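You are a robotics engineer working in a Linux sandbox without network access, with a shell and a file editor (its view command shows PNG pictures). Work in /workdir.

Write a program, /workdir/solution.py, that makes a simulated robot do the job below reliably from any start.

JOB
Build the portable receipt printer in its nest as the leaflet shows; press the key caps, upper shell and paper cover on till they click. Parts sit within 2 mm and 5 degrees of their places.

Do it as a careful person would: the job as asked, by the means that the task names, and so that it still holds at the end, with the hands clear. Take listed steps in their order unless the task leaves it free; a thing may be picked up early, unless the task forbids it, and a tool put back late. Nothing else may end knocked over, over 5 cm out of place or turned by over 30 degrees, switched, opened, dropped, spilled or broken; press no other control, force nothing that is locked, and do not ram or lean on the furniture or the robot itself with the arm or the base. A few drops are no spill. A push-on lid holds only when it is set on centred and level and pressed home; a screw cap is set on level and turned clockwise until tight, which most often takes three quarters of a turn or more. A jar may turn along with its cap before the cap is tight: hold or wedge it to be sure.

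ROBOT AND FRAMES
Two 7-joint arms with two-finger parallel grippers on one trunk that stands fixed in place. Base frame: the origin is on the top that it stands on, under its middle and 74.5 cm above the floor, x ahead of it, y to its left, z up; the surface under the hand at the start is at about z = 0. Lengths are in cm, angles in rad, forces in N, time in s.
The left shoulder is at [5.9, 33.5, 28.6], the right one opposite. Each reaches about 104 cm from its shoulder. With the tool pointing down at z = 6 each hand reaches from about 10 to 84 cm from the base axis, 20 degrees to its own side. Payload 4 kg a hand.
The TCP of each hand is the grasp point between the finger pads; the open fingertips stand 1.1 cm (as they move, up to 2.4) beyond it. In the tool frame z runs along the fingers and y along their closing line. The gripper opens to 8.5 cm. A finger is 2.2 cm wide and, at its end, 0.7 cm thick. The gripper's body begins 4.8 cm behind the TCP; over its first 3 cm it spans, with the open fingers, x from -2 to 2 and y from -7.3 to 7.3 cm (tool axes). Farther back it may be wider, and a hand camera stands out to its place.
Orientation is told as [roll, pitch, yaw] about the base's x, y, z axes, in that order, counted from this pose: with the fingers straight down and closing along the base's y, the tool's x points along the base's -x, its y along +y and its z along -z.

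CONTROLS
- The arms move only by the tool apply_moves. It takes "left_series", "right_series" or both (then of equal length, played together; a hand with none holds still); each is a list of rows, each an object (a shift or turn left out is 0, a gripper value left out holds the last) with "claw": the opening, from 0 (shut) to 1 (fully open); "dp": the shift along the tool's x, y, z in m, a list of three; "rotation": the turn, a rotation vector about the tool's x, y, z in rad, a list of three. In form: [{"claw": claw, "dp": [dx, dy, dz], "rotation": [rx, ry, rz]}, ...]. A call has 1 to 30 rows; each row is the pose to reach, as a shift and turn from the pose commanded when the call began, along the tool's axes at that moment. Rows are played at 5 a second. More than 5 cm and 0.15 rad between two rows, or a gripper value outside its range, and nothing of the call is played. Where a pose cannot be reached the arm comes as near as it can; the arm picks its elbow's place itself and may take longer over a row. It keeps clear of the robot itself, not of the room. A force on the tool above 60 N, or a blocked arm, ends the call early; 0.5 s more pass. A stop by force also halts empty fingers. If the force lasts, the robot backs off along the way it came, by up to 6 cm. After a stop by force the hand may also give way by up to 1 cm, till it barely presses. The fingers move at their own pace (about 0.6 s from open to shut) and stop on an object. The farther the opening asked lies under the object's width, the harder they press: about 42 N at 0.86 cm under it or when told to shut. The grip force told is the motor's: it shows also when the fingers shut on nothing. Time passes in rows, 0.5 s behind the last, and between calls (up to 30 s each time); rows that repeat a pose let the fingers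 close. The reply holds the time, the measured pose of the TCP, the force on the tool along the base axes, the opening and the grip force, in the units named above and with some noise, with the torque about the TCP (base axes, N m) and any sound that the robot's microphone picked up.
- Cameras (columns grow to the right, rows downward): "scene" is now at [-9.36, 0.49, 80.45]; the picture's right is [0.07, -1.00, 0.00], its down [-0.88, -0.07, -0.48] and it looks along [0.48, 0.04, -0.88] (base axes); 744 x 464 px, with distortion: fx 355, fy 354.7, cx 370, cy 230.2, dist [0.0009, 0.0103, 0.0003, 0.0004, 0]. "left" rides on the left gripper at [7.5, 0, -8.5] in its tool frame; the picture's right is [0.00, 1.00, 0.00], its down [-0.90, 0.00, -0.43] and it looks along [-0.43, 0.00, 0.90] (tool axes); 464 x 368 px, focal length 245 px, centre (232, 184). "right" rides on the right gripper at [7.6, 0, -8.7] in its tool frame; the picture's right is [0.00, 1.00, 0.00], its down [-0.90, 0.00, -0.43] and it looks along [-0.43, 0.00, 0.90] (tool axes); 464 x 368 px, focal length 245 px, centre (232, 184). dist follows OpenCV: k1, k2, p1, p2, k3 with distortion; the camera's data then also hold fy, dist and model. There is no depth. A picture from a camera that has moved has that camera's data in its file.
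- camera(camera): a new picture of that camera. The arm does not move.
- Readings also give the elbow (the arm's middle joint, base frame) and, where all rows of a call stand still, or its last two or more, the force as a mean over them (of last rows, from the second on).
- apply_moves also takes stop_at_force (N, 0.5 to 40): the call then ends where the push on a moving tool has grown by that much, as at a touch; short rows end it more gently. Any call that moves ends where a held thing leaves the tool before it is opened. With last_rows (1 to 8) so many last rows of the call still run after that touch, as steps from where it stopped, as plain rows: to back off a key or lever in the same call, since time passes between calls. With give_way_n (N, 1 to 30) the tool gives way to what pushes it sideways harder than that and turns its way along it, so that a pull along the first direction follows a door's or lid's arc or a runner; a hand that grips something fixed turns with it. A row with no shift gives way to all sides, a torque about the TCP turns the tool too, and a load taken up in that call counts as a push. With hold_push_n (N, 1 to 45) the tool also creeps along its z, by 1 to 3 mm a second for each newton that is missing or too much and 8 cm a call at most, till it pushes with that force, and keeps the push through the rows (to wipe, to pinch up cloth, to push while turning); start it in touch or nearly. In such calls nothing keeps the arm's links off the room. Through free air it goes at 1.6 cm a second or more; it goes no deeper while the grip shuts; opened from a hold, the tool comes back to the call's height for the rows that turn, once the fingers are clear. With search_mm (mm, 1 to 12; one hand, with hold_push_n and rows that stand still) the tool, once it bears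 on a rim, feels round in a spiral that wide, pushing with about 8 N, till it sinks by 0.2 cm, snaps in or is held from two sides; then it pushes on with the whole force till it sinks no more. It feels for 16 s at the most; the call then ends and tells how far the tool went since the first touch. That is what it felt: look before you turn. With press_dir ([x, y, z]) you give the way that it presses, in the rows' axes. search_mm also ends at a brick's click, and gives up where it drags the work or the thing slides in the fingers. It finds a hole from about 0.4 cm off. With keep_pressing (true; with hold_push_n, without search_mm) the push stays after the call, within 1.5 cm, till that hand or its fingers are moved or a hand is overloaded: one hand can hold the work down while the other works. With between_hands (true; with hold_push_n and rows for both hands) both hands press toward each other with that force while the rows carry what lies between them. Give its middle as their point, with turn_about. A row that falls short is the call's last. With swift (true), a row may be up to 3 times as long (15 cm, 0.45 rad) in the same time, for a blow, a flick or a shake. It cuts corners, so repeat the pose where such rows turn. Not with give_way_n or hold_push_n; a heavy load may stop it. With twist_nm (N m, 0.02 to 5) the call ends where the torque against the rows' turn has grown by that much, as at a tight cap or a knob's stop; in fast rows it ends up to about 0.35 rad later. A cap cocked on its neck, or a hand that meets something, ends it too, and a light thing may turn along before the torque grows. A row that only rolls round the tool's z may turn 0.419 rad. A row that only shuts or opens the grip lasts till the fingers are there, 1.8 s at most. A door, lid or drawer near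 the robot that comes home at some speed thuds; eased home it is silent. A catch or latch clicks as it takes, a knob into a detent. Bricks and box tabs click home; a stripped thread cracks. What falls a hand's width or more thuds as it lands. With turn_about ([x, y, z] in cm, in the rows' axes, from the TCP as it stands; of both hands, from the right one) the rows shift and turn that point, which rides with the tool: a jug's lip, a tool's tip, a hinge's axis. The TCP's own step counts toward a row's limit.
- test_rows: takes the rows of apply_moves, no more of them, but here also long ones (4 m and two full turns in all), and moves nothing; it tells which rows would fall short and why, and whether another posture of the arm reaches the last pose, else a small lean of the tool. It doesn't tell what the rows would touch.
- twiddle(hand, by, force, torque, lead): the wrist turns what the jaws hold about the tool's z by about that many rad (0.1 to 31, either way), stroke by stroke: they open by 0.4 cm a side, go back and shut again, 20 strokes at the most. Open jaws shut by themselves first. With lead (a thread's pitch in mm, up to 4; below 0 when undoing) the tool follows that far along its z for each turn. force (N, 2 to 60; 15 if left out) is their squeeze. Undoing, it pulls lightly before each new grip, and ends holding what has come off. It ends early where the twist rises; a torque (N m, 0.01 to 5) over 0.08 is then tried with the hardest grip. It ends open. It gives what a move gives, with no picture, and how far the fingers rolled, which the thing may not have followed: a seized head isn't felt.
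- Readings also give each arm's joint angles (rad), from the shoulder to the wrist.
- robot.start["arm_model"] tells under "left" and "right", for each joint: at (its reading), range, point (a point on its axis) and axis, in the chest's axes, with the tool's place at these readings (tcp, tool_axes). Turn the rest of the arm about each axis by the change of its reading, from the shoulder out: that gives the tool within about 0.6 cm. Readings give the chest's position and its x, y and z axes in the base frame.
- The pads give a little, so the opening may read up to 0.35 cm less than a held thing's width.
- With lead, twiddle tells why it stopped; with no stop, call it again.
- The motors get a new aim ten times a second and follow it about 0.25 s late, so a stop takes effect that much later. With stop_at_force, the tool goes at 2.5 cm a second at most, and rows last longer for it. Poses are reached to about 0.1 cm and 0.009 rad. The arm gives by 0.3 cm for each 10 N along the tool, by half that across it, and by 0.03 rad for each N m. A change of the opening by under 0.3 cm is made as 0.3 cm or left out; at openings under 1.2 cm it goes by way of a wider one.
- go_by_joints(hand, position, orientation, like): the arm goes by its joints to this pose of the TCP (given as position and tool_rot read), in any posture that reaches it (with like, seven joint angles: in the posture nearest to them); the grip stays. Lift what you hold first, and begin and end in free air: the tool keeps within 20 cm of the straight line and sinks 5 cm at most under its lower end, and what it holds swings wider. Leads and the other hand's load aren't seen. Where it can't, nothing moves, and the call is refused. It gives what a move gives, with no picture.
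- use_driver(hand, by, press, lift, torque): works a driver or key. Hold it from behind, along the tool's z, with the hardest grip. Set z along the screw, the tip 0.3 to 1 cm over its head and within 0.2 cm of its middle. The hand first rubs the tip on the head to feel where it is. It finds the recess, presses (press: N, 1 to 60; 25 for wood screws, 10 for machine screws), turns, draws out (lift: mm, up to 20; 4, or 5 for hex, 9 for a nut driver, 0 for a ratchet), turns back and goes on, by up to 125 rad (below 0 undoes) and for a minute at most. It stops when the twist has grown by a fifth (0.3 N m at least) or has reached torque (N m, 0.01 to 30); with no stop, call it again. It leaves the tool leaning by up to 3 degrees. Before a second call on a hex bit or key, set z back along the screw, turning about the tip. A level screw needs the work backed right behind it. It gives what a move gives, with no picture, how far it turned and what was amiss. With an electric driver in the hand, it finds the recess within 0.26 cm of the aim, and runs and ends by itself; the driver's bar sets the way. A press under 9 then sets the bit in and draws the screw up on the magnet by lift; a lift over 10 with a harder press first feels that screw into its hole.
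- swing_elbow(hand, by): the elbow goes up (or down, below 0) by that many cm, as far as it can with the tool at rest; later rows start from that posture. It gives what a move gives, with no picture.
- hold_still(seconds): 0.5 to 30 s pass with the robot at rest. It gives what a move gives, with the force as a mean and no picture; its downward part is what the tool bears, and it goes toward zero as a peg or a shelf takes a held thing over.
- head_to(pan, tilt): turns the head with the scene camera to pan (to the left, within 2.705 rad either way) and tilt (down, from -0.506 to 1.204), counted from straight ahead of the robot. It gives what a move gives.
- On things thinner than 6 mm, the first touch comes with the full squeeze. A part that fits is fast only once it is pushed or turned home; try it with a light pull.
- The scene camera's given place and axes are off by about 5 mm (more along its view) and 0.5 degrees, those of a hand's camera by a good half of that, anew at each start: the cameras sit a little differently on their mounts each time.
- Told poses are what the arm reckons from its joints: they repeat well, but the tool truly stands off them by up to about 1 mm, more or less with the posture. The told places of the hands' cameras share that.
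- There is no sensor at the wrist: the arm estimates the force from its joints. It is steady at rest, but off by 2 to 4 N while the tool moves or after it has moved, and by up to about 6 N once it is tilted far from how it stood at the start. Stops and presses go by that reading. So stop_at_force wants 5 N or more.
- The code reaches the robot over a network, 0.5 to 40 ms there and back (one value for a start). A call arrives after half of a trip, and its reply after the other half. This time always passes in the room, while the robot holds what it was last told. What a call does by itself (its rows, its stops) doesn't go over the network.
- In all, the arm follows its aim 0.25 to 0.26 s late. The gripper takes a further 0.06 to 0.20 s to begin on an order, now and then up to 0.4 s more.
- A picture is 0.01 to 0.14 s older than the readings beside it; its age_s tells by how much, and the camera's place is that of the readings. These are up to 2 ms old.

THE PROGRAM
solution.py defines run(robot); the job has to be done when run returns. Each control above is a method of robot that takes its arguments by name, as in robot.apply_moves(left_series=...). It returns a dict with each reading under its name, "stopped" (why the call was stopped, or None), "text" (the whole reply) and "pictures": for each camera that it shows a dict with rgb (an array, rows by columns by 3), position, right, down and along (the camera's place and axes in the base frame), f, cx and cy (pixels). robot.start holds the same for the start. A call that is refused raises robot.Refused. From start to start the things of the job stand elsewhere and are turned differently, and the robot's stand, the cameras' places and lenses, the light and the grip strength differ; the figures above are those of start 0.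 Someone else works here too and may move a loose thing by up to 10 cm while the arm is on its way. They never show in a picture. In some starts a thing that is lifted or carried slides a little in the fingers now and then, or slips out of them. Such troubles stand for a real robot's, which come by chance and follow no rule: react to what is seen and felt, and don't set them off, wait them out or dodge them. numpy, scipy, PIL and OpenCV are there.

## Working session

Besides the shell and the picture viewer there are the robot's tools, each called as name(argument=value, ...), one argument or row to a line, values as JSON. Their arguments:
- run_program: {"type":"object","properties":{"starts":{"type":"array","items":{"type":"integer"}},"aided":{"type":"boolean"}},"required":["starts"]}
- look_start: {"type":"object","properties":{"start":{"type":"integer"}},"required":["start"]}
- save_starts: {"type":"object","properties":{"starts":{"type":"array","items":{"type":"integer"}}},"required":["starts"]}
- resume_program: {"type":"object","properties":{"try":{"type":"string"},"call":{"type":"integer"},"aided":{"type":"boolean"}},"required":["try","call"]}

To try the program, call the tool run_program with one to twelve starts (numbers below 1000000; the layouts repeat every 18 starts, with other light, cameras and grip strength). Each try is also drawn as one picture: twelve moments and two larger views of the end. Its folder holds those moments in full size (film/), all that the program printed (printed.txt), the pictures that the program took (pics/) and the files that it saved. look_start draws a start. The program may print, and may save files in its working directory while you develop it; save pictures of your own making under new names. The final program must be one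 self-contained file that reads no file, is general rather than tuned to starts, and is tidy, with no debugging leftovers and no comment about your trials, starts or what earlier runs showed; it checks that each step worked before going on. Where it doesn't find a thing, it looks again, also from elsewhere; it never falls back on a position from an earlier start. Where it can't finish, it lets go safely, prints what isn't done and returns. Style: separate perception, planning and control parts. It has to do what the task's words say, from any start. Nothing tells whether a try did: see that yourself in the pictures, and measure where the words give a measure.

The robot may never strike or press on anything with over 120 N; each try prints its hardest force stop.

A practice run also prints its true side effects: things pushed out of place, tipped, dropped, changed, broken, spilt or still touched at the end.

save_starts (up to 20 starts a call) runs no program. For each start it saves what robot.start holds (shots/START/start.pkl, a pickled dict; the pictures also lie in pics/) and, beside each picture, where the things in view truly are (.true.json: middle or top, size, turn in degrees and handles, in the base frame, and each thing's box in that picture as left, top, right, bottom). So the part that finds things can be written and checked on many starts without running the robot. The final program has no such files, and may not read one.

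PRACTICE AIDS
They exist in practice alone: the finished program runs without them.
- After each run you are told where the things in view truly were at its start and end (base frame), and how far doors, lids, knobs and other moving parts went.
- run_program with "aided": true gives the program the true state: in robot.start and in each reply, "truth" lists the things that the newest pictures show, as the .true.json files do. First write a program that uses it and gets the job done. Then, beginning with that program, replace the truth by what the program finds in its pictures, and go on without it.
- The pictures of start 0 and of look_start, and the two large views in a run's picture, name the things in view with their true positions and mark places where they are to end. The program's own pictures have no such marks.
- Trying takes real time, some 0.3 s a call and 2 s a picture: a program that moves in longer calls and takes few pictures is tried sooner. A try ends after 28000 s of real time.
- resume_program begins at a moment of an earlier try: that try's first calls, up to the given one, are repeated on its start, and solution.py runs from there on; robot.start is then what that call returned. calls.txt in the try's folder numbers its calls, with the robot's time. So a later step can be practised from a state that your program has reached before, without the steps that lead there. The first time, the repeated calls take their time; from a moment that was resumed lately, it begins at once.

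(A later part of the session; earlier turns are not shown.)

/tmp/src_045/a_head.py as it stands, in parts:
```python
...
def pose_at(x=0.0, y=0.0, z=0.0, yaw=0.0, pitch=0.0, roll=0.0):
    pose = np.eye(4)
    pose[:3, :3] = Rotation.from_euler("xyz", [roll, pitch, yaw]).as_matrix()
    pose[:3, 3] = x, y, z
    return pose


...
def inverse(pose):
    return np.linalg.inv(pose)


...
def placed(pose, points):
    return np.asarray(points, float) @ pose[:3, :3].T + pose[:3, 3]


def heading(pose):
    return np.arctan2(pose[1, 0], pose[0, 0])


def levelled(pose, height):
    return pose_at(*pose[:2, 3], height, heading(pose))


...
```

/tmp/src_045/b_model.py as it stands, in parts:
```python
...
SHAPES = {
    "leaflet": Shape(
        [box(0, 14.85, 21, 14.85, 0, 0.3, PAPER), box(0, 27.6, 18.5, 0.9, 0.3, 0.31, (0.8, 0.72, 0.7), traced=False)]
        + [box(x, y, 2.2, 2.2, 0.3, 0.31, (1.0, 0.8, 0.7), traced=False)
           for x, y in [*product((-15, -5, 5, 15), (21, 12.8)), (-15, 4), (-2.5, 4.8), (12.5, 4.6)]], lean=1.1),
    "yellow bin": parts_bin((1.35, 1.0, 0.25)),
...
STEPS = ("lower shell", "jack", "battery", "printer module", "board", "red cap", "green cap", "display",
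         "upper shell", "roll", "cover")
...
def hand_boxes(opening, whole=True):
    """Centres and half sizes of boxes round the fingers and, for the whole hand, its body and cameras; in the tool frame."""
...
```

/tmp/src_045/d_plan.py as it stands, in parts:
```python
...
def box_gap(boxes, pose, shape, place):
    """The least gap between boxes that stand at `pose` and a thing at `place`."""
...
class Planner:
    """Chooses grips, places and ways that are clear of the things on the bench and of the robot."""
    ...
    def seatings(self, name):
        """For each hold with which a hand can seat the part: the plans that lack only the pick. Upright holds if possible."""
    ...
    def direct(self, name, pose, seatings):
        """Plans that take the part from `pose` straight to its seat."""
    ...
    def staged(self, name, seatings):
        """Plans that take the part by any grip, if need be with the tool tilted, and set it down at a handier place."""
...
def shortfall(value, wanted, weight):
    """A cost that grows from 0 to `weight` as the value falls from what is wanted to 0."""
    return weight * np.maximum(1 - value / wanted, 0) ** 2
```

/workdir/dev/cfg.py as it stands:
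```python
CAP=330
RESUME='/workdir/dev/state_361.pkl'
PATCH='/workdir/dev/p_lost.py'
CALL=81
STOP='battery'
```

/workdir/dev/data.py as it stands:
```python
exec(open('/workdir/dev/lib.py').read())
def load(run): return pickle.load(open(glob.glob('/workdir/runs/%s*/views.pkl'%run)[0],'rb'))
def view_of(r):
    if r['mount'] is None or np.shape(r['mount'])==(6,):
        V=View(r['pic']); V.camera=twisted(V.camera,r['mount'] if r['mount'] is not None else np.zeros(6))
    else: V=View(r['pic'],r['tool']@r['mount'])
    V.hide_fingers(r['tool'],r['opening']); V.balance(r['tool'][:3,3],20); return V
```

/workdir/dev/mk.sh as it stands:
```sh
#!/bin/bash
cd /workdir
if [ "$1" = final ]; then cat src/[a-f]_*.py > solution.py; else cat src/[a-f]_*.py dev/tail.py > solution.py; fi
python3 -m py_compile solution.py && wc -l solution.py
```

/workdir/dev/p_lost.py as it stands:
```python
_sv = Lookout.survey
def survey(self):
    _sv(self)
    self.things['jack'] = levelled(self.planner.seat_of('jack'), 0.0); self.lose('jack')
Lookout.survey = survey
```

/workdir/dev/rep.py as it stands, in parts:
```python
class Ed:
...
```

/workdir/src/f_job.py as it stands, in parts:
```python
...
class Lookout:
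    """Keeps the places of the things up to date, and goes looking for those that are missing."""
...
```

View /tmp/g1.png

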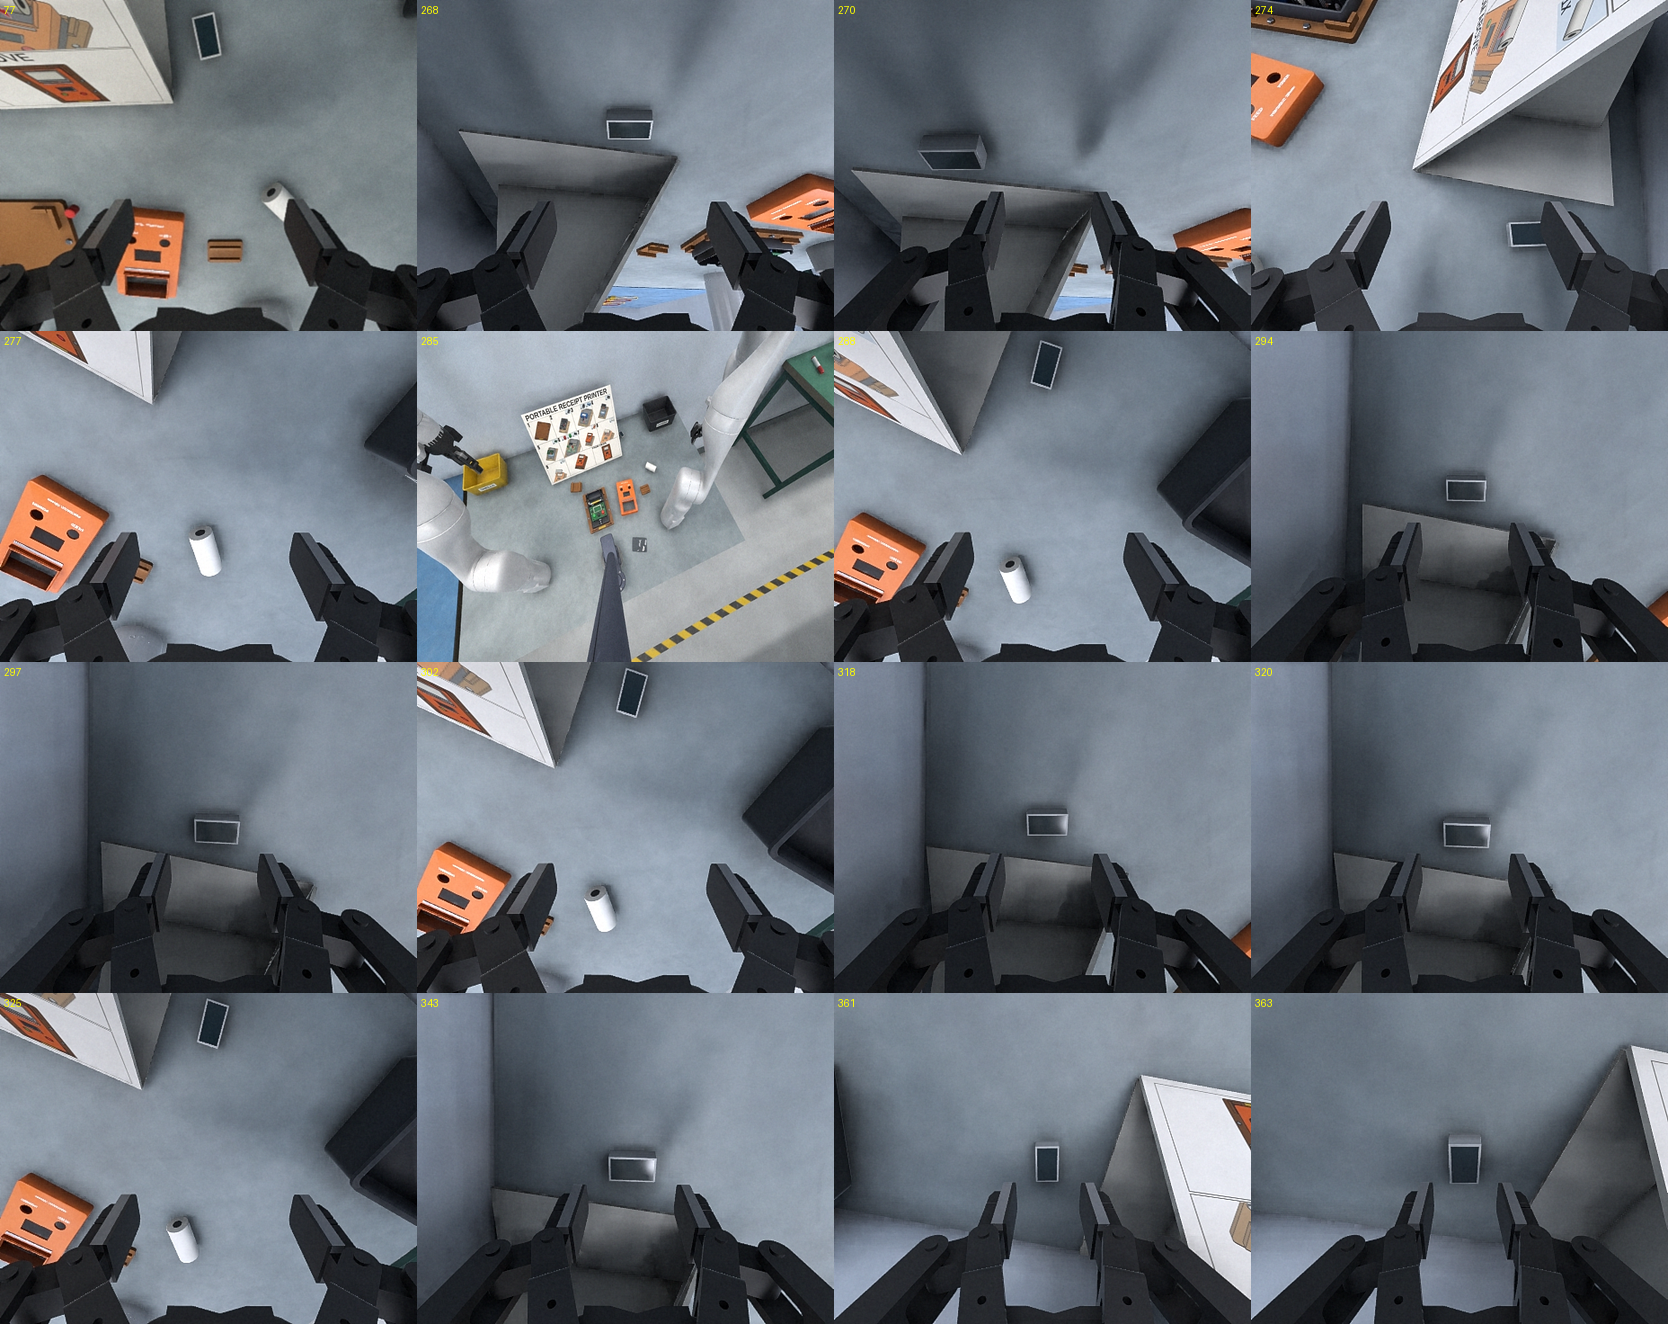

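```bash
cd /workdir; sed -n 211,260p src/d_plan.py; grep -n "def shortfall" -A5 src/*.py; grep -n "def hand_spheres" -A14 src/*.py
```

```text
    def strain(self, side, tool, opening=FULL_OPENING):
        """What it costs an arm to work at this pose and above it; infinite where it can't."""
        limb = self.limbs[side]
        tools = np.array([tool, raised(tool, CRUISE)])
        slack = limb.slack(tools).min()
        bearing, _, _, winding, _, _ = limb.polar(tool)
        if slack < 0 or not limb.sector[0] < bearing < limb.sector[1]:
            return np.inf
        spheres = limb.spheres(tools, hand_spheres(opening))
        body, wall = self.body_gaps(side, spheres).min(), self.wall_gaps(spheres).min()
        if body < 0 or wall < 0.5:
            return np.inf
        failures = sum(np.abs((tool - failure) * [3, 3, 3, 1]).max() < 0.7 for failure in self.failures)
        return (shortfall(slack, 3, 1.5) + shortfall(body, 4, 3) + shortfall(wall, 10, 2) + 4 * failures
                + shortfall(PI - abs(winding - PI), 0.45, 4) + 0.008 * np.linalg.norm(limb.spans(tool)))

    def widest(self, side, tool, opening):
        """The full opening, which leaves the camera the best view, if there is room for it at a pose; else the given one."""
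        spheres = self.limbs[side].spheres(tool, OPEN_HAND)
        return FULL_OPENING if min(self.body_gaps(side, spheres), self.room_gaps(spheres)) > 2 else opening

    # ---- grips

    def holds(self, name, tilts, seating):
        """The part's grips, each with its cost and the tool's pose in the part's frame."""
        shape = SHAPES[name]
        for (rank, grip), flip, tilt in product(enumerate(shape.grips), (0, PI)[:1 + (shape.fold == 1)], tilts):
            corner = 1.1 * abs(np.sin(tilt))
            clear_below = not seating and grip.width > 2 * shape.half[int(grip.direction > 0)] - 0.4
            height = max(grip.tip, corner + 0.1 - shape.rests[0]) if clear_below else grip.tip + corner
            tip = pose_at(grip.x, grip.y, height, grip.direction - PI / 2 + flip, tilt)
            cost = 0.5 * rank + 5 * abs(tilt) + (grip.risk if seating else 0.0)
            if np.isfinite(cost):
                yield cost, grip, tip @ FINGERS_DOWN @ pose_at(z=-fingertip(grip.width))

    def righting_holds(self, name):
        """Holds for a toppled part. The best lean one way, so that the part stands up when the hand leans the other."""
        shape, pose = SHAPES[name], self.things[name]
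        middle = placed(pose, shape.middle)
        lines = pose[:3, :3].T if shape.fold else np.array([[0, 0, 1], unit(np.cross(pose[:3, 2], [0, 0, 1])), pose[:3, 2]])
        # A lean, the fingers' depth below the middle, and how far they stand to one side of it.
        styles = [(lean, 0.45, 1.1 * np.sign(lean)) for lean in LEANS] + list(product([0.0], (0.45, 0.0), (0.0, 0.7, -0.7)))
        for (line, half), flip, (lean, depth, aside) in product(zip(lines, shape.half), (0, PI), styles):
            if abs(line[2]) < 0.6:
                yaw = np.arctan2(line[1], line[0]) - PI / 2 + flip
                corner = pose_at(*middle[:2], max(middle[2] - depth, 0.12), yaw, lean) @ FINGERS_DOWN
                hold = inverse(pose) @ corner @ pose_at(aside, 0, -fingertip(2 * half))
                cost = 5 * np.arccos(attitude(hold)[2, 2]) - 3 * depth + abs(aside)
                yield cost, Grip(0, 0, 0, 0, 2 * half, NO_ROOM, 0), hold

src/d_plan.py:518:def shortfall(value, wanted, weight):
src/d_plan.py-519-    """A cost that grows from 0 to `weight` as the value falls from what is wanted to 0."""
src/d_plan.py-520-    return weight * np.maximum(1 - value / wanted, 0) ** 2
src/d_plan.py:68:def hand_spheres(opening, load=None):
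src/d_plan.py-69-    """Spheres round the hand, in the tool frame, and round its load."""
src/d_plan.py-70-    w = opening / 2
src/d_plan.py-71-    spheres = [(-1, 0, -11, 4.6), (0, 0, -17, 4.6), (0, 0, -24, 4.4), (7.4, 0, -10.5, 3.8)]
src/d_plan.py-72-    for s in (-1, 1):
src/d_plan.py-73-        spheres += [(0, s * (w + 0.5), 0.8, 1.6), (0, s * (w + 1.3), -2.4, 2.5), (0, s * (3.6 + 0.22 * w), -6.6, 3.1),
src/d_plan.py-74-                    (6.3, s * 2.2, -15.4, 3.4)]
src/d_plan.py-75-    if load:
src/d_plan.py-76-        shape = SHAPES[load.name]
src/d_plan.py-77-        radius = max(shape.half[2], 0.4 * shape.half[:2].max())
src/d_plan.py-78-        for corner in CORNERS[::2]:
src/d_plan.py-79-            spheres.append((*placed(load.pose, shape.middle + corner * np.maximum(shape.half - 0.7 * radius, 0)), radius))
src/d_plan.py-80-    return np.array(spheres, float)
src/d_plan.py-81-
src/d_plan.py-82-
```

```bash
cd /workdir; python3 - <<'E'
exec(open('dev/rep.py').read())
e = Ed('d_plan.py')
e('''                if gap > least:
                    found.append((strain + shortfall(gap, 0.9, 2.5) + 0.6 * (spares[0] - spare), pose @ turn, opening))
''', '''                if gap > least:
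                    crowding = shortfall(gap, 0.9, 2.5) + shortfall(self.leaflet_gap(hand_boxes(opening), tool), 3.0, 9)
                    found.append((strain + crowding + 0.6 * (spares[0] - spare), pose @ turn, opening))
''')
e('''    def fence(self, side, now):
''', '''    def leaflet_gap(self, boxes, pose):
        """The gap between boxes at `pose` and the leaflet, whose place is known only roughly."""
        return box_gap(boxes, pose, SHAPES["leaflet"], self.things["leaflet"])

    def fence(self, side, now):
''')
E
grep -n "def box_gap" -A22 src/*.py; cat dev/test_plan.py | head -30
cat > dev/p_lost2.py <<'E'
_sv = Lookout.survey
def survey(self):
    _sv(self)
    self.things['jack'] = pose_at(34, 26, 0); self.sure.discard('jack')
Lookout.survey = survey
_sw = Planner.sweep
Planner.sweep = lambda s, p: _sw(s, p)[:1]
E
printf "CAP=900\nRESUME='/workdir/dev/state_361.pkl'\nPATCH='/workdir/dev/p_lost2.py'\nCALL=81\nSTOP='printer module'\n" > dev/cfg.py; bash dev/mk.sh
```

```text
src/d_plan.py:19:def box_gap(boxes, pose, shape, place):
src/d_plan.py-20-    """The least gap between boxes that stand at `pose` and a thing at `place`."""
src/d_plan.py-21-    centres, halves = boxes
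src/d_plan.py-22-    relative = inverse(pose) @ place
src/d_plan.py-23-    turn = relative[:3, :3] if shape.fold else np.eye(3)
src/d_plan.py-24-    offsets = placed(relative, shape.centres)[None] - centres[:, None]
src/d_plan.py-25-    own = np.abs(offsets) - halves[:, None] - (shape.halves @ np.abs(turn).T)[None]
src/d_plan.py-26-    other = np.abs(offsets @ turn) - shape.halves[None] - (halves @ np.abs(turn))[:, None]
src/d_plan.py-27-    return np.maximum(own.max(-1), other.max(-1)).min()
src/d_plan.py-28-
src/d_plan.py-29-
src/d_plan.py-30-def thing_gap(name, pose, other, place):
src/d_plan.py-31-    return box_gap((SHAPES[name].centres, SHAPES[name].halves), pose, SHAPES[other], place)
src/d_plan.py-32-
src/d_plan.py-33-
src/d_plan.py-34-def ground_gap(tool, opening):
src/d_plan.py-35-    """How high the fingertips are above the bench, or the rest of the hand above a margin."""
src/d_plan.py-36-    centres, halves = hand_boxes(opening)
src/d_plan.py-37-    return (placed(tool, centres)[:, 2] - halves @ np.abs(tool[2, :3]) - 0.8 * (centres[:, 2] < -5)).min()
src/d_plan.py-38-
src/d_plan.py-39-
src/d_plan.py-40-def attitude(hold):
src/d_plan.py-41-    """How a part that is held this way can be set down: as nearly upright as the hand's camera and body allow."""
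exec(open('/workdir/dev/data.py').read())
def layout(k):
    th={}
    for j in (k+36,k):
        for cam in ('left','right','scene'):
            try: T=json.load(open('/workdir/shots/%d/pics/000_%s.true.json'%(j,cam)))
            except FileNotFoundError: continue
            th.update({NAMES[t['name']]:true_pose(t) for t in (T['things'] if isinstance(T,dict) else T)})
    S=pickle.load(open('/workdir/shots/%d/start.pkl'%k,'rb'))
    if 'nest' not in th:
        V=View(S['pictures']['scene']); V.balance(np.array([25.,0,0]),45); th['nest']=sightings(V,'nest',{})[0][1]
    th['nest'][2,3]=0
    return S,th
if __name__=='__main__':
  for k in map(int,sys.argv[1:]):
    S,th=layout(k); P=Planner(S,th); out=[]
    P.bench.bare[:]=1; P.bench.supports+=[p[:3,3] for n,p in th.items() if n not in TALL]
    for n in STEPS:
        if n in th:
            t0=time.time(); se=P.seatings(n); d=sorted(P.direct(n,th[n],se),key=first)
            if not d or d[0].cost>6:
                s=P.staged(n,se) if se else []
                f=lambda p:'%.1f %s w%.1f t%.2f'%(p.cost,p.side[0],p.grip.width,np.arccos(min(1,-p.hold[2,2])))
                out.append('%s %s seat %s direct %s staged %s %.0fs'%(n,th[n][:2,3].round(0),f(min((p[0] for p in se),key=first)) if se else 'NONE',f(d[0]) if d else '-',f(s[0]) if s else 'NONE',time.time()-t0))
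        else: out.append(n+' unseen')
        st=SHAPES[n].seat; th[n]=th[st.host]@st.pose
    print(k,'\n    '.join(out),flush=True)
2466 solution.py
```

```bash
cd /workdir; cat > dev/t_leaf.py <<'E'
exec(open('/workdir/dev/data.py').read())
import multiprocessing as mp
cv2.setNumThreads(1)
real=Planner.leaflet_gap
def best(ST,name,on,things):
    Planner.leaflet_gap=real if on else (lambda s,b,p: 10.0)
    P=Planner(ST['start'],things); P.bench.bare=ST['bare']; P.bench.supports=ST['supports']
    se=P.seatings(name); d=P.direct(name,things[name],se)
    if min((p.cost for p in d),default=99)>7 and se: d+=[p._replace(cost=p.cost+4) for p in P.staged(name,se)]
    if not d: return None,'NONE'
    p=min(d,key=first); g=real(P,hand_boxes(p.opening),p.pick)
    return p,'%.1f %s w%.1f t%.2f yaw%.1f final %d gap %.1f'%(p.cost,p.side[0],p.grip.width,np.arccos(min(1,-p.pick[2,2])),heading(p.pick),p.final,g)
def one(job):
    f,moved=job
    ST=pickle.load(open(f,'rb')); th=dict(ST['things']); name=[n for n in STEPS if n not in ST['seated']][0]
    if name not in th: return
    if moved is not None:
        if name!='display': return
        th[name]=levelled(th['leaflet'],0)@pose_at(*moved)
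    x,y,_=placed(inverse(levelled(th['leaflet'],0)),th[name][:3,3])
    if np.hypot(max(abs(x)-21,0),min(y,0))>13: return
    a,sa=best(ST,name,0,th); b,sb=best(ST,name,1,th)
    return '%s %s (%.0f %.0f): %s%s'%(f.split('/')[-2][-3:],name,x,y,sa,'' if sa[4:]==sb[4:] else '  ->  '+sb)
jobs=[(f,None) for f in sorted(glob.glob('/workdir/runs/042_*/state_*.pkl')+glob.glob('/workdir/runs/035_start31[2-7]/state_*.pkl'))]
jobs+=[(f,m) for f in glob.glob('/workdir/runs/035_start314/state_*.pkl') for m in ((23.5,12,0,1.5),(24,6,0,1.7),(23,12,0,0))]
with mp.Pool(2) as P:
    for r in P.imap(one,jobs):
        if r: print(r,flush=True)
E
(timeout 400 python3 dev/t_leaf.py > /tmp/leaf.txt 2>&1 &); sleep 1
```

```text
(no output)
```

resume_program(
  try="045_start361",
  call=81,
  aided=true,
)

```text
start 361: the program ran to its end; ended at 329 s after 54 calls; force stops 0; side effects: none; picture: runs/048_start361/film.png
truly, at the start (base frame, cm): grey lower shell middle [26.1, 28.8, 1.4], turned 129.0 degrees; blue battery pack middle [26.1, 48.3, 1.0], turned 12.0 degrees; charging jack middle [19.1, 7.5, 0.6], turned -90.0 degrees; yellow-labelled printer module middle [53.4, 38.2, 1.6], turned 156.0 degrees; green control board middle [43.4, 20.9, 1.9], turned -80.0 degrees; display module middle [44.0, 10.8, 0.6], turned -108.0 degrees; white paper roll middle [29.6, -24.7, 1.5], turned -10.0 degrees; green key cap middle [18.6, 17.1, 0.6], turned 8.0 degrees; red key cap middle [24.4, -12.0, 0.6], turned 125.0 degrees; orange upper shell middle [39.9, -2.9, 1.3], turned -83.0 degrees; smoked paper cover middle [19.5, 0.3, 0.6], turned -113.0 degrees; roll cradle middle [31.8, -16.0, 0.6], turned -90.0 degrees; leaflet middle [62.9, 10.0, 13.3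], turned -91.0 degrees; board rest middle [43.4, 20.9, 0.7], turned -80.0 degrees; black parts bin middle [65.8, -39.0, 3.8], turned -90.0 degrees
truly, at the end (base frame, cm): grey lower shell middle [31.8, 11.0, 2.2], turned -90.0 degrees; blue battery pack middle [29.7, 11.0, 2.0], turned -89.0 degrees; charging jack middle [25.7, 11.0, 1.6], turned -180.0 degrees; yellow-labelled printer module middle [53.4, 38.2, 1.6], turned 156.0 degrees; green control board middle [43.4, 20.9, 1.9], turned -80.0 degrees; display module middle [44.0, 10.8, 0.6], turned -108.0 degrees; white paper roll middle [29.6, -24.7, 1.5], turned -10.0 degrees; green key cap middle [18.6, 17.1, 0.6], turned 8.0 degrees; red key cap middle [24.4, -12.0, 0.6], turned 125.0 degrees; orange upper shell middle [39.9, -2.9, 1.3], turned -83.0 degrees; smoked paper cover middle [19.5, 0.3, 0.6], turned -113.0 degrees; roll cradle middle [31.8, -16.0, 0.6], turned -90.0 degrees; board rest middle [43.4, 20.9, 0.7], turned -80.0 degrees; leaflet middle [62.9, 10.0, 13.3], turned -91.0 degrees; black parts bin middle [65.8, -39.0, 3.8], turned -90.0 degrees
```

```bash
cd /workdir; grep -v "^  \[" runs/048_start361/log.txt | cut -c1-160 | head -60; cat /tmp/leaf.txt; pgrep -f t_leaf
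```

```text
==== jack at call 81
find jack
view_of [34. 26.  0.]
      best jack q0.28 n15 [40.03 18.36 -0.  ] vs truth [14.33  7.46 -1.03] -73.2
      best jack q0.00 n0 [0. 0. 0.] 
      fit display q0.83 n20 [-0.16  0.05  0.  ] [-0.  -0.   0.5] vs truth [ 0.05 -0.09  0.02] 0.7 | guess [0.15 0.04 0.02] 0.1
view_of [34. 26.  0.]
      best jack q0.23 n6 [45.47 24.41 -0.  ] vs truth [19.77 13.51 -1.03] 141.2
      best jack q0.00 n0 [0. 0. 0.] 
      fit board q0.72 n130 [ 0.01 -0.15  0.01] [ 0.  -0.   0.1] vs truth [-0.08  0.09  0.05] 0.4 | guess [0.06 0.13 0.04] 0.3
      fit green cap q0.80 n21 [ 0.1  0.  -0. ] [0. 0. 0.] vs truth [-0.05 -0.08 -0.01] 0.0 | guess [-0.15 -0.09 -0.01] 0.0
view_of [18.58  8.15  0.  ]
      best jack q0.40 n16 [16.73 -1.23 -0.  ] vs truth [ -8.97 -12.13  -1.03] -108.3
      fit green cap q0.76 n17 [0.05 0.07 0.  ] [-0.  0. -0.] vs truth [-0.11 -0.02 -0.01] 0.0 | guess [-0.15 -0.09 -0.01] 0.0
      fit display q0.58 n20 [-0.02  0.39 -0.  ] [-0.   0.   0.4] vs truth [-0.23  0.14  0.02] 0.6 | guess [0.15 0.04 0.02] 0.1
      fit cover q0.79 n24 [-0.07  0.13 -0.  ] [0.  0.  0.7] vs truth [-0.09 -0.09 -0.02] 0.6 | guess [ 0.06 -0.08 -0.02] -0.2
view_of [ 65.88 -12.81   0.  ]
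view_of [7.75 2.87 0.  ]
      best jack q0.18 n15 [-4.26 -0.5  -0.  ] vs truth [-29.96 -11.4   -1.03] -65.4
      fit red cap q0.69 n22 [ 0.23 -0.   -0.  ] [-0.  0.  0.] vs truth [ 0.14 -0.06 -0.01] 0.0 | guess [-0.08 -0.06 -0.01] 0.0
      fit cover q0.83 n19 [-0.01  0.03 -0.  ] [ 0.  -0.   0.6] vs truth [ 0.02 -0.08 -0.02] 0.4 | guess [ 0.06 -0.08 -0.02] -0.2
view_of [ 2.14 29.76  0.  ]
withdraw [34. 26.  0.]
look_round 
overview 17s
      jack [14.48  8.4 ] vs truth [-11.22  -2.5   -1.03] -165.0 4
view_of [14.48  8.4   0.  ]
      best jack q0.17 n12 [ 1.86  3.93 -0.  ] vs truth [-23.84  -6.97  -1.03] 149.4
      best jack q0.00 n0 [0. 0. 0.] 
      fit green cap q0.69 n12 [0.09 0.1  0.  ] [-0.  0. -0.] vs truth [-0.06  0.01 -0.01] 0.0 | guess [-0.15 -0.09 -0.01] 0.0
view_of [43.08 12.14  0.  ]
      best jack q0.26 n13 [53.8  14.68  0.  ] vs truth [28.1   3.78 -1.02] -90.3
      best jack q0.00 n0 [0. 0. 0.] 
      fit board q0.72 n128 [ 0.07 -0.2   0.  ] [-0.   0.   0.1] vs truth [-0.11  0.02  0.05] 0.3 | guess [0.06 0.13 0.04] 0.3
      fit display q0.79 n20 [-0.16  0.14  0.  ] [-0.   0.  -0.1] vs truth [-0.04 -0.07  0.02] 0.0 | guess [0.15 0.04 0.02] 0.1
view_of [13.27  7.9   0.  ]
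      best jack q0.18 n10 [-0.94  2.14 -0.  ] vs truth [-26.64  -8.76  -1.03] -22.8
      best jack q0.00 n0 [0. 0. 0.] 
      fit red cap q0.63 n15 [ 0.16 -0.07 -0.  ] [-0. -0. -0.] vs truth [ 0.08 -0.13 -0.01] 0.0 | guess [-0.08 -0.06 -0.01] 0.0
      fit green cap q0.72 n14 [ 0.14  0.1  -0.  ] [-0.  0. -0.] vs truth [-0.01  0.01 -0.01] 0.0 | guess [-0.15 -0.09 -0.01] 0.0
      fit cover q0.84 n21 [-0.03  0.06 -0.  ] [ 0.  -0.   0.8] vs truth [-0.01 -0.08 -0.02] 0.6 | guess [ 0.06 -0.08 -0.02] -0.2
view_of [ 66.07 -13.27   0.  ]
view_of [31.18 13.29 -0.  ]
      best jack q0.36 n8 [43.29  9.58  0.  ] vs truth [17.59 -1.32 -1.02] 75.4
      fit display q0.83 n20 [-0.1   0.11  0.  ] [-0.  -0.   0.6] vs truth [ 0.01 -0.02  0.02] 0.8 | guess [0.15 0.04 0.02] 0.1
examine jack  
      ANY jack q0.53 n48 tilt 6 z 0.99 26s vs truth [-0.14 -0.04 -0.04] 1.8
      ANY jack q0.28 n34 tilt 172 z 2.94 18s vs truth [6.18 3.55 0.77] -177.5
      ANY jack q0.31 n29 tilt 138 z 3.10 22s vs truth [12.47  3.22  1.07] 85.5
      ANY jack q0.53 n48 tilt 4 z 0.97 20s vs truth [-0.12 -0.04 -0.06] 1.9
      ANY jack q0.28 n27 tilt 130 z 2.92 22s vs truth [ 2.73 -3.51  0.95] -160.5
      ANY jack q0.28 n43 tilt 62 z 1.90 22s vs truth [12.51 -3.86  0.57] -15.2
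      fit jack q0.67 n45 [ 0.09  0.12 -0.07] [-0.  -0.1  2.3] vs truth [-0.1  -0.08 -0.05] 2.7 | guess [-0.01  0.05  0.01] 0.4
      fit jack q0.69 n48 [-0. -0.  0.] [-0.   0.   0.3] vs truth [-0.14 -0.04 -0.04] 2.2 | guess [-0.14 -0.04 -0.04] 1.8
==== battery at call 116
next_part battery
approach battery 
park right  
      fit nest q0.68 n264 [-0.03  0.17  0.02] [ 0.1  0.1 -0.1]  | guess 
      fit lower shell q0.73 n172 [ 0.01 -0.01  0.  ] [ 0.  -0.   0.1] vs truth [ 0.08  0.01 -0.26] 0.5 | guess [ 0.09  0.02 -0.26] 0.4
312 board (-10 -13): 2.3 l w7.6 t0.00 yaw0.2 final 1 gap 5.0
312 upper shell (14 -13): 1.3 r w6.5 t0.00 yaw2.9 final 1 gap 7.2
312 cover (33 -4): 1.5 r w7.0 t0.00 yaw0.3 final 1 gap 5.0
313 jack (-7 -7): 3.1 l w1.3 t0.00 yaw1.2 final 1 gap 3.2
314 board (-8 -7): 1.8 l w7.6 t0.00 yaw-0.3 final 1 gap 1.2  ->  2.3 r w7.6 t0.00 yaw2.9 final 1 gap 4.5
314 display (25 6): 10.1 r w3.4 t0.50 yaw-1.3 final 0 gap 3.0
314 battery (-28 -7): 2.7 l w3.7 t0.00 yaw-1.7 final 1 gap 4.3
315 board (-18 -7): 1.8 l w7.6 t0.00 yaw-0.3 final 1 gap 1.3  ->  3.2 l w7.6 t0.00 yaw-0.3 final 1 gap 2.3
316 board (-17 -9): 1.9 l w7.6 t0.00 yaw-0.6 final 1 gap 3.9
316 green cap (17 -10): 1.5 r w1.3 t0.00 yaw0.8 final 1 gap 5.8
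316 cover (-7 -10): 2.5 l w5.2 t0.00 yaw-0.4 final 1 gap 3.8
317 board (-8 -8): 1.8 l w7.6 t0.00 yaw-0.5 final 1 gap 2.7
317 display (25 -3): 2.5 l w3.4 t0.00 yaw-2.5 final 1 gap 1.7
317 jack (5 -7): 3.0 l w1.3 t0.00 yaw-1.0 final 1 gap 3.6
336 board (-11 -13): 1.8 l w7.6 t0.00 yaw0.6 final 1 gap 6.8
336 red cap (10 -11): 1.5 r w1.3 t0.00 yaw-2.0 final 1 gap 6.7
336 roll (-7 -6): 2.4 l w5.7 t0.00 yaw0.7 final 1 gap 1.6  ->  2.8 l w5.7 t0.00 yaw-2.5 final 1 gap 2.4
336 cover (27 -10): 1.4 r w7.0 t0.00 yaw1.6 final 1 gap 4.6
336 jack (-34 -1): 3.3 l w1.3 t0.00 yaw-2.0 final 1 gap 5.4
337 printer module (-33 1): 0.8 l w7.1 t0.00 yaw-1.8 final 1 gap 3.0  ->  0.8 l w7.1 t0.00 yaw1.4 final 1 gap 5.7
337 board (-20 -6): 2.0 r w7.6 t0.00 yaw3.1 final 1 gap 4.8
337 green cap (-6 -11): 2.2 l w1.3 t0.00 yaw-2.4 final 1 gap 7.4
337 display (29 -4): 2.4 r w3.4 t0.00 yaw1.5 final 1 gap 5.5
337 jack (-2 -5): 3.1 r w1.3 t0.00 yaw-1.4 final 1 gap 1.8  ->  4.6 r w1.3 t0.00 yaw1.7 final 1 gap 1.8
338 printer module (-31 -6): 0.8 l w7.1 t0.00 yaw1.4 final 1 gap 5.9
338 board (-13 -8): 1.8 l w7.6 t0.00 yaw0.1 final 1 gap 2.4  ->  1.8 l w7.6 t0.00 yaw-3.0 final 1 gap 6.4
338 red cap (-3 -6): 1.5 r w1.3 t0.00 yaw-2.0 final 1 gap 2.3  ->  1.7 r w1.3 t0.00 yaw2.4 final 1 gap 2.8
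339 board (-7 -7): 1.8 l w7.6 t0.00 yaw-3.0 final 1 gap 4.7
339 display (1 -6): 2.5 l w3.4 t0.00 yaw1.6 final 1 gap 2.3
339 upper shell (18 -13): 1.6 r w6.5 t0.00 yaw0.1 final 1 gap 10.0
339 cover (31 -8): 1.5 r w7.0 t0.00 yaw1.5 final 1 gap 8.1
340 green cap (25 -11): 1.4 r w1.3 t0.00 yaw-2.4 final 1 gap 7.9
340 upper shell (13 -12): 1.3 r w6.5 t0.00 yaw-1.5 final 1 gap 6.4
341 board (-20 -10): 1.8 l w7.6 t0.00 yaw-0.1 final 1 gap 4.3
341 red cap (1 -10): 1.6 l w1.3 t0.00 yaw-0.4 final 1 gap 4.6
341 cover (27 -10): 1.4 r w7.0 t0.00 yaw-1.1 final 1 gap 4.4
341 jack (-5 -8): 3.0 l w1.3 t0.00 yaw-0.7 final 1 gap 3.4
342 printer module (-28 -1): 1.3 l w7.1 t0.00 yaw-0.3 final 1 gap 0.5  ->  2.6 l w7.1 t0.00 yaw2.8 final 1 gap 3.0
342 board (-15 -7): 1.8 l w7.6 t0.00 yaw-0.2 final 1 gap 1.2  ->  1.9 r w7.6 t0.00 yaw3.0 final 1 gap 5.0
343 printer module (-28 -0): 0.7 l w7.1 t0.00 yaw1.1 final 1 gap 1.8  ->  1.7 l w7.1 t0.00 yaw-2.0 final 1 gap 2.3
343 board (-11 -10): 1.7 l w7.6 t0.00 yaw0.2 final 1 gap 4.2
343 display (-1 -10): 2.3 l w3.4 t0.00 yaw-0.3 final 1 gap 3.8
344 red cap (29 6): 1.7 r w1.3 t0.00 yaw-2.4 final 1 gap 2.1  ->  2.2 r w1.3 t0.00 yaw-1.6 final 1 gap 2.5
345 printer module (-30 -7): 0.7 l w7.1 t0.00 yaw-2.1 final 1 gap 3.4
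345 board (-7 -10): 1.8 r w7.6 t0.00 yaw-0.1 final 1 gap 4.3
345 display (11 -10): 4.4 r w3.4 t0.00 yaw1.3 final 1 gap 5.1
346 printer module (-22 -11): 0.7 l w7.1 t0.00 yaw-2.0 final 1 gap 5.9
346 board (-10 -13): 2.0 l w7.6 t0.00 yaw0.1 final 1 gap 6.6
346 display (6 -9): 2.4 l w3.4 t0.00 yaw0.0 final 1 gap 3.6
347 board (-6 -8): 3.0 r w7.6 t0.00 yaw0.1 final 1 gap 6.0
347 green cap (5 -7): 12.6 r w1.3 t0.50 yaw-2.0 final 0 gap 1.4
314 display (23 12): 11.4 r w3.4 t0.50 yaw-1.6 final 0 gap 2.3
314 display (24 6): 10.0 r w3.4 t0.50 yaw-1.4 final 0 gap 2.5
314 display (23 12): NONE
```

```bash
cd /workdir; echo "CAP=2200" > dev/cfg.py; bash dev/mk.sh final; diff /tmp/final_045.py solution.py; cp solution.py /tmp/final_049.py; cp -r src /tmp/src_049; grep -n "truth\|open(\|pickle\|/workdir" solution.py
```

```text
2326 solution.py
1107a1108,1111
>     def leaflet_gap(self, boxes, pose):
>         """The gap between boxes at `pose` and the leaflet, whose place is known only roughly."""
>         return box_gap(boxes, pose, SHAPES["leaflet"], self.things["leaflet"])
> 
1179c1183,1184
<                     found.append((strain + shortfall(gap, 0.9, 2.5) + 0.6 * (spares[0] - spare), pose @ turn, opening))
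---
>                     crowding = shortfall(gap, 0.9, 2.5) + shortfall(self.leaflet_gap(hand_boxes(opening), tool), 3.0, 9)
>                     found.append((strain + crowding + 0.6 * (spares[0] - spare), pose @ turn, opening))
1857a1863,1873
>     def rests_in_seat(self, views, name, rival):
>         """Whether a part that needs no press fits the pictures about as well in its seat as at the rival pose."""
>         shape, seat = SHAPES[name], SHAPES[name].seat
>         if seat.clicks or seat.press or shape.marked or seat.host not in self.seated:
>             return False
>         home = self.planner.seat_of(name)
>         others = self.around(home[:3, 3], 12, name)
>         found, other = (fit(views[0], shape, pose, others, IN_SEAT, more_views=views[1:]) for pose in (home, rival))
>         shift, angle = offset(shape, home, found.pose)
>         return found.count > 25 and found.quality > max(GOOD_FIT, 0.9 * other.quality) and shift < 0.3 and angle < 0.08
> 
1866a1883,1886
>         if found and self.rests_in_seat(views, name, found.pose):
>             self.things[name] = self.planner.seat_of(name)
>             self.sure.add(name)
>             return True
1889c1909
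<         """Looks for a loose part till a hand camera has seen it clearly."""
---
>         """Looks for a loose part till a hand camera has seen it clearly; last of all inside the printer."""
1898c1918,1921
<         return False
---
>         nooks = self.nooks(name, self.things["nest"][:3, 3])
>         if nooks:
>             self.lose(name)
>         return bool(nooks) and self.examine(name, nooks, 2.5)
2070c2093
<             if not seen_from and not self.lookout.find(name):
---
>             if not seen_from and (not self.lookout.find(name) or name in self.lookout.fallen):
```

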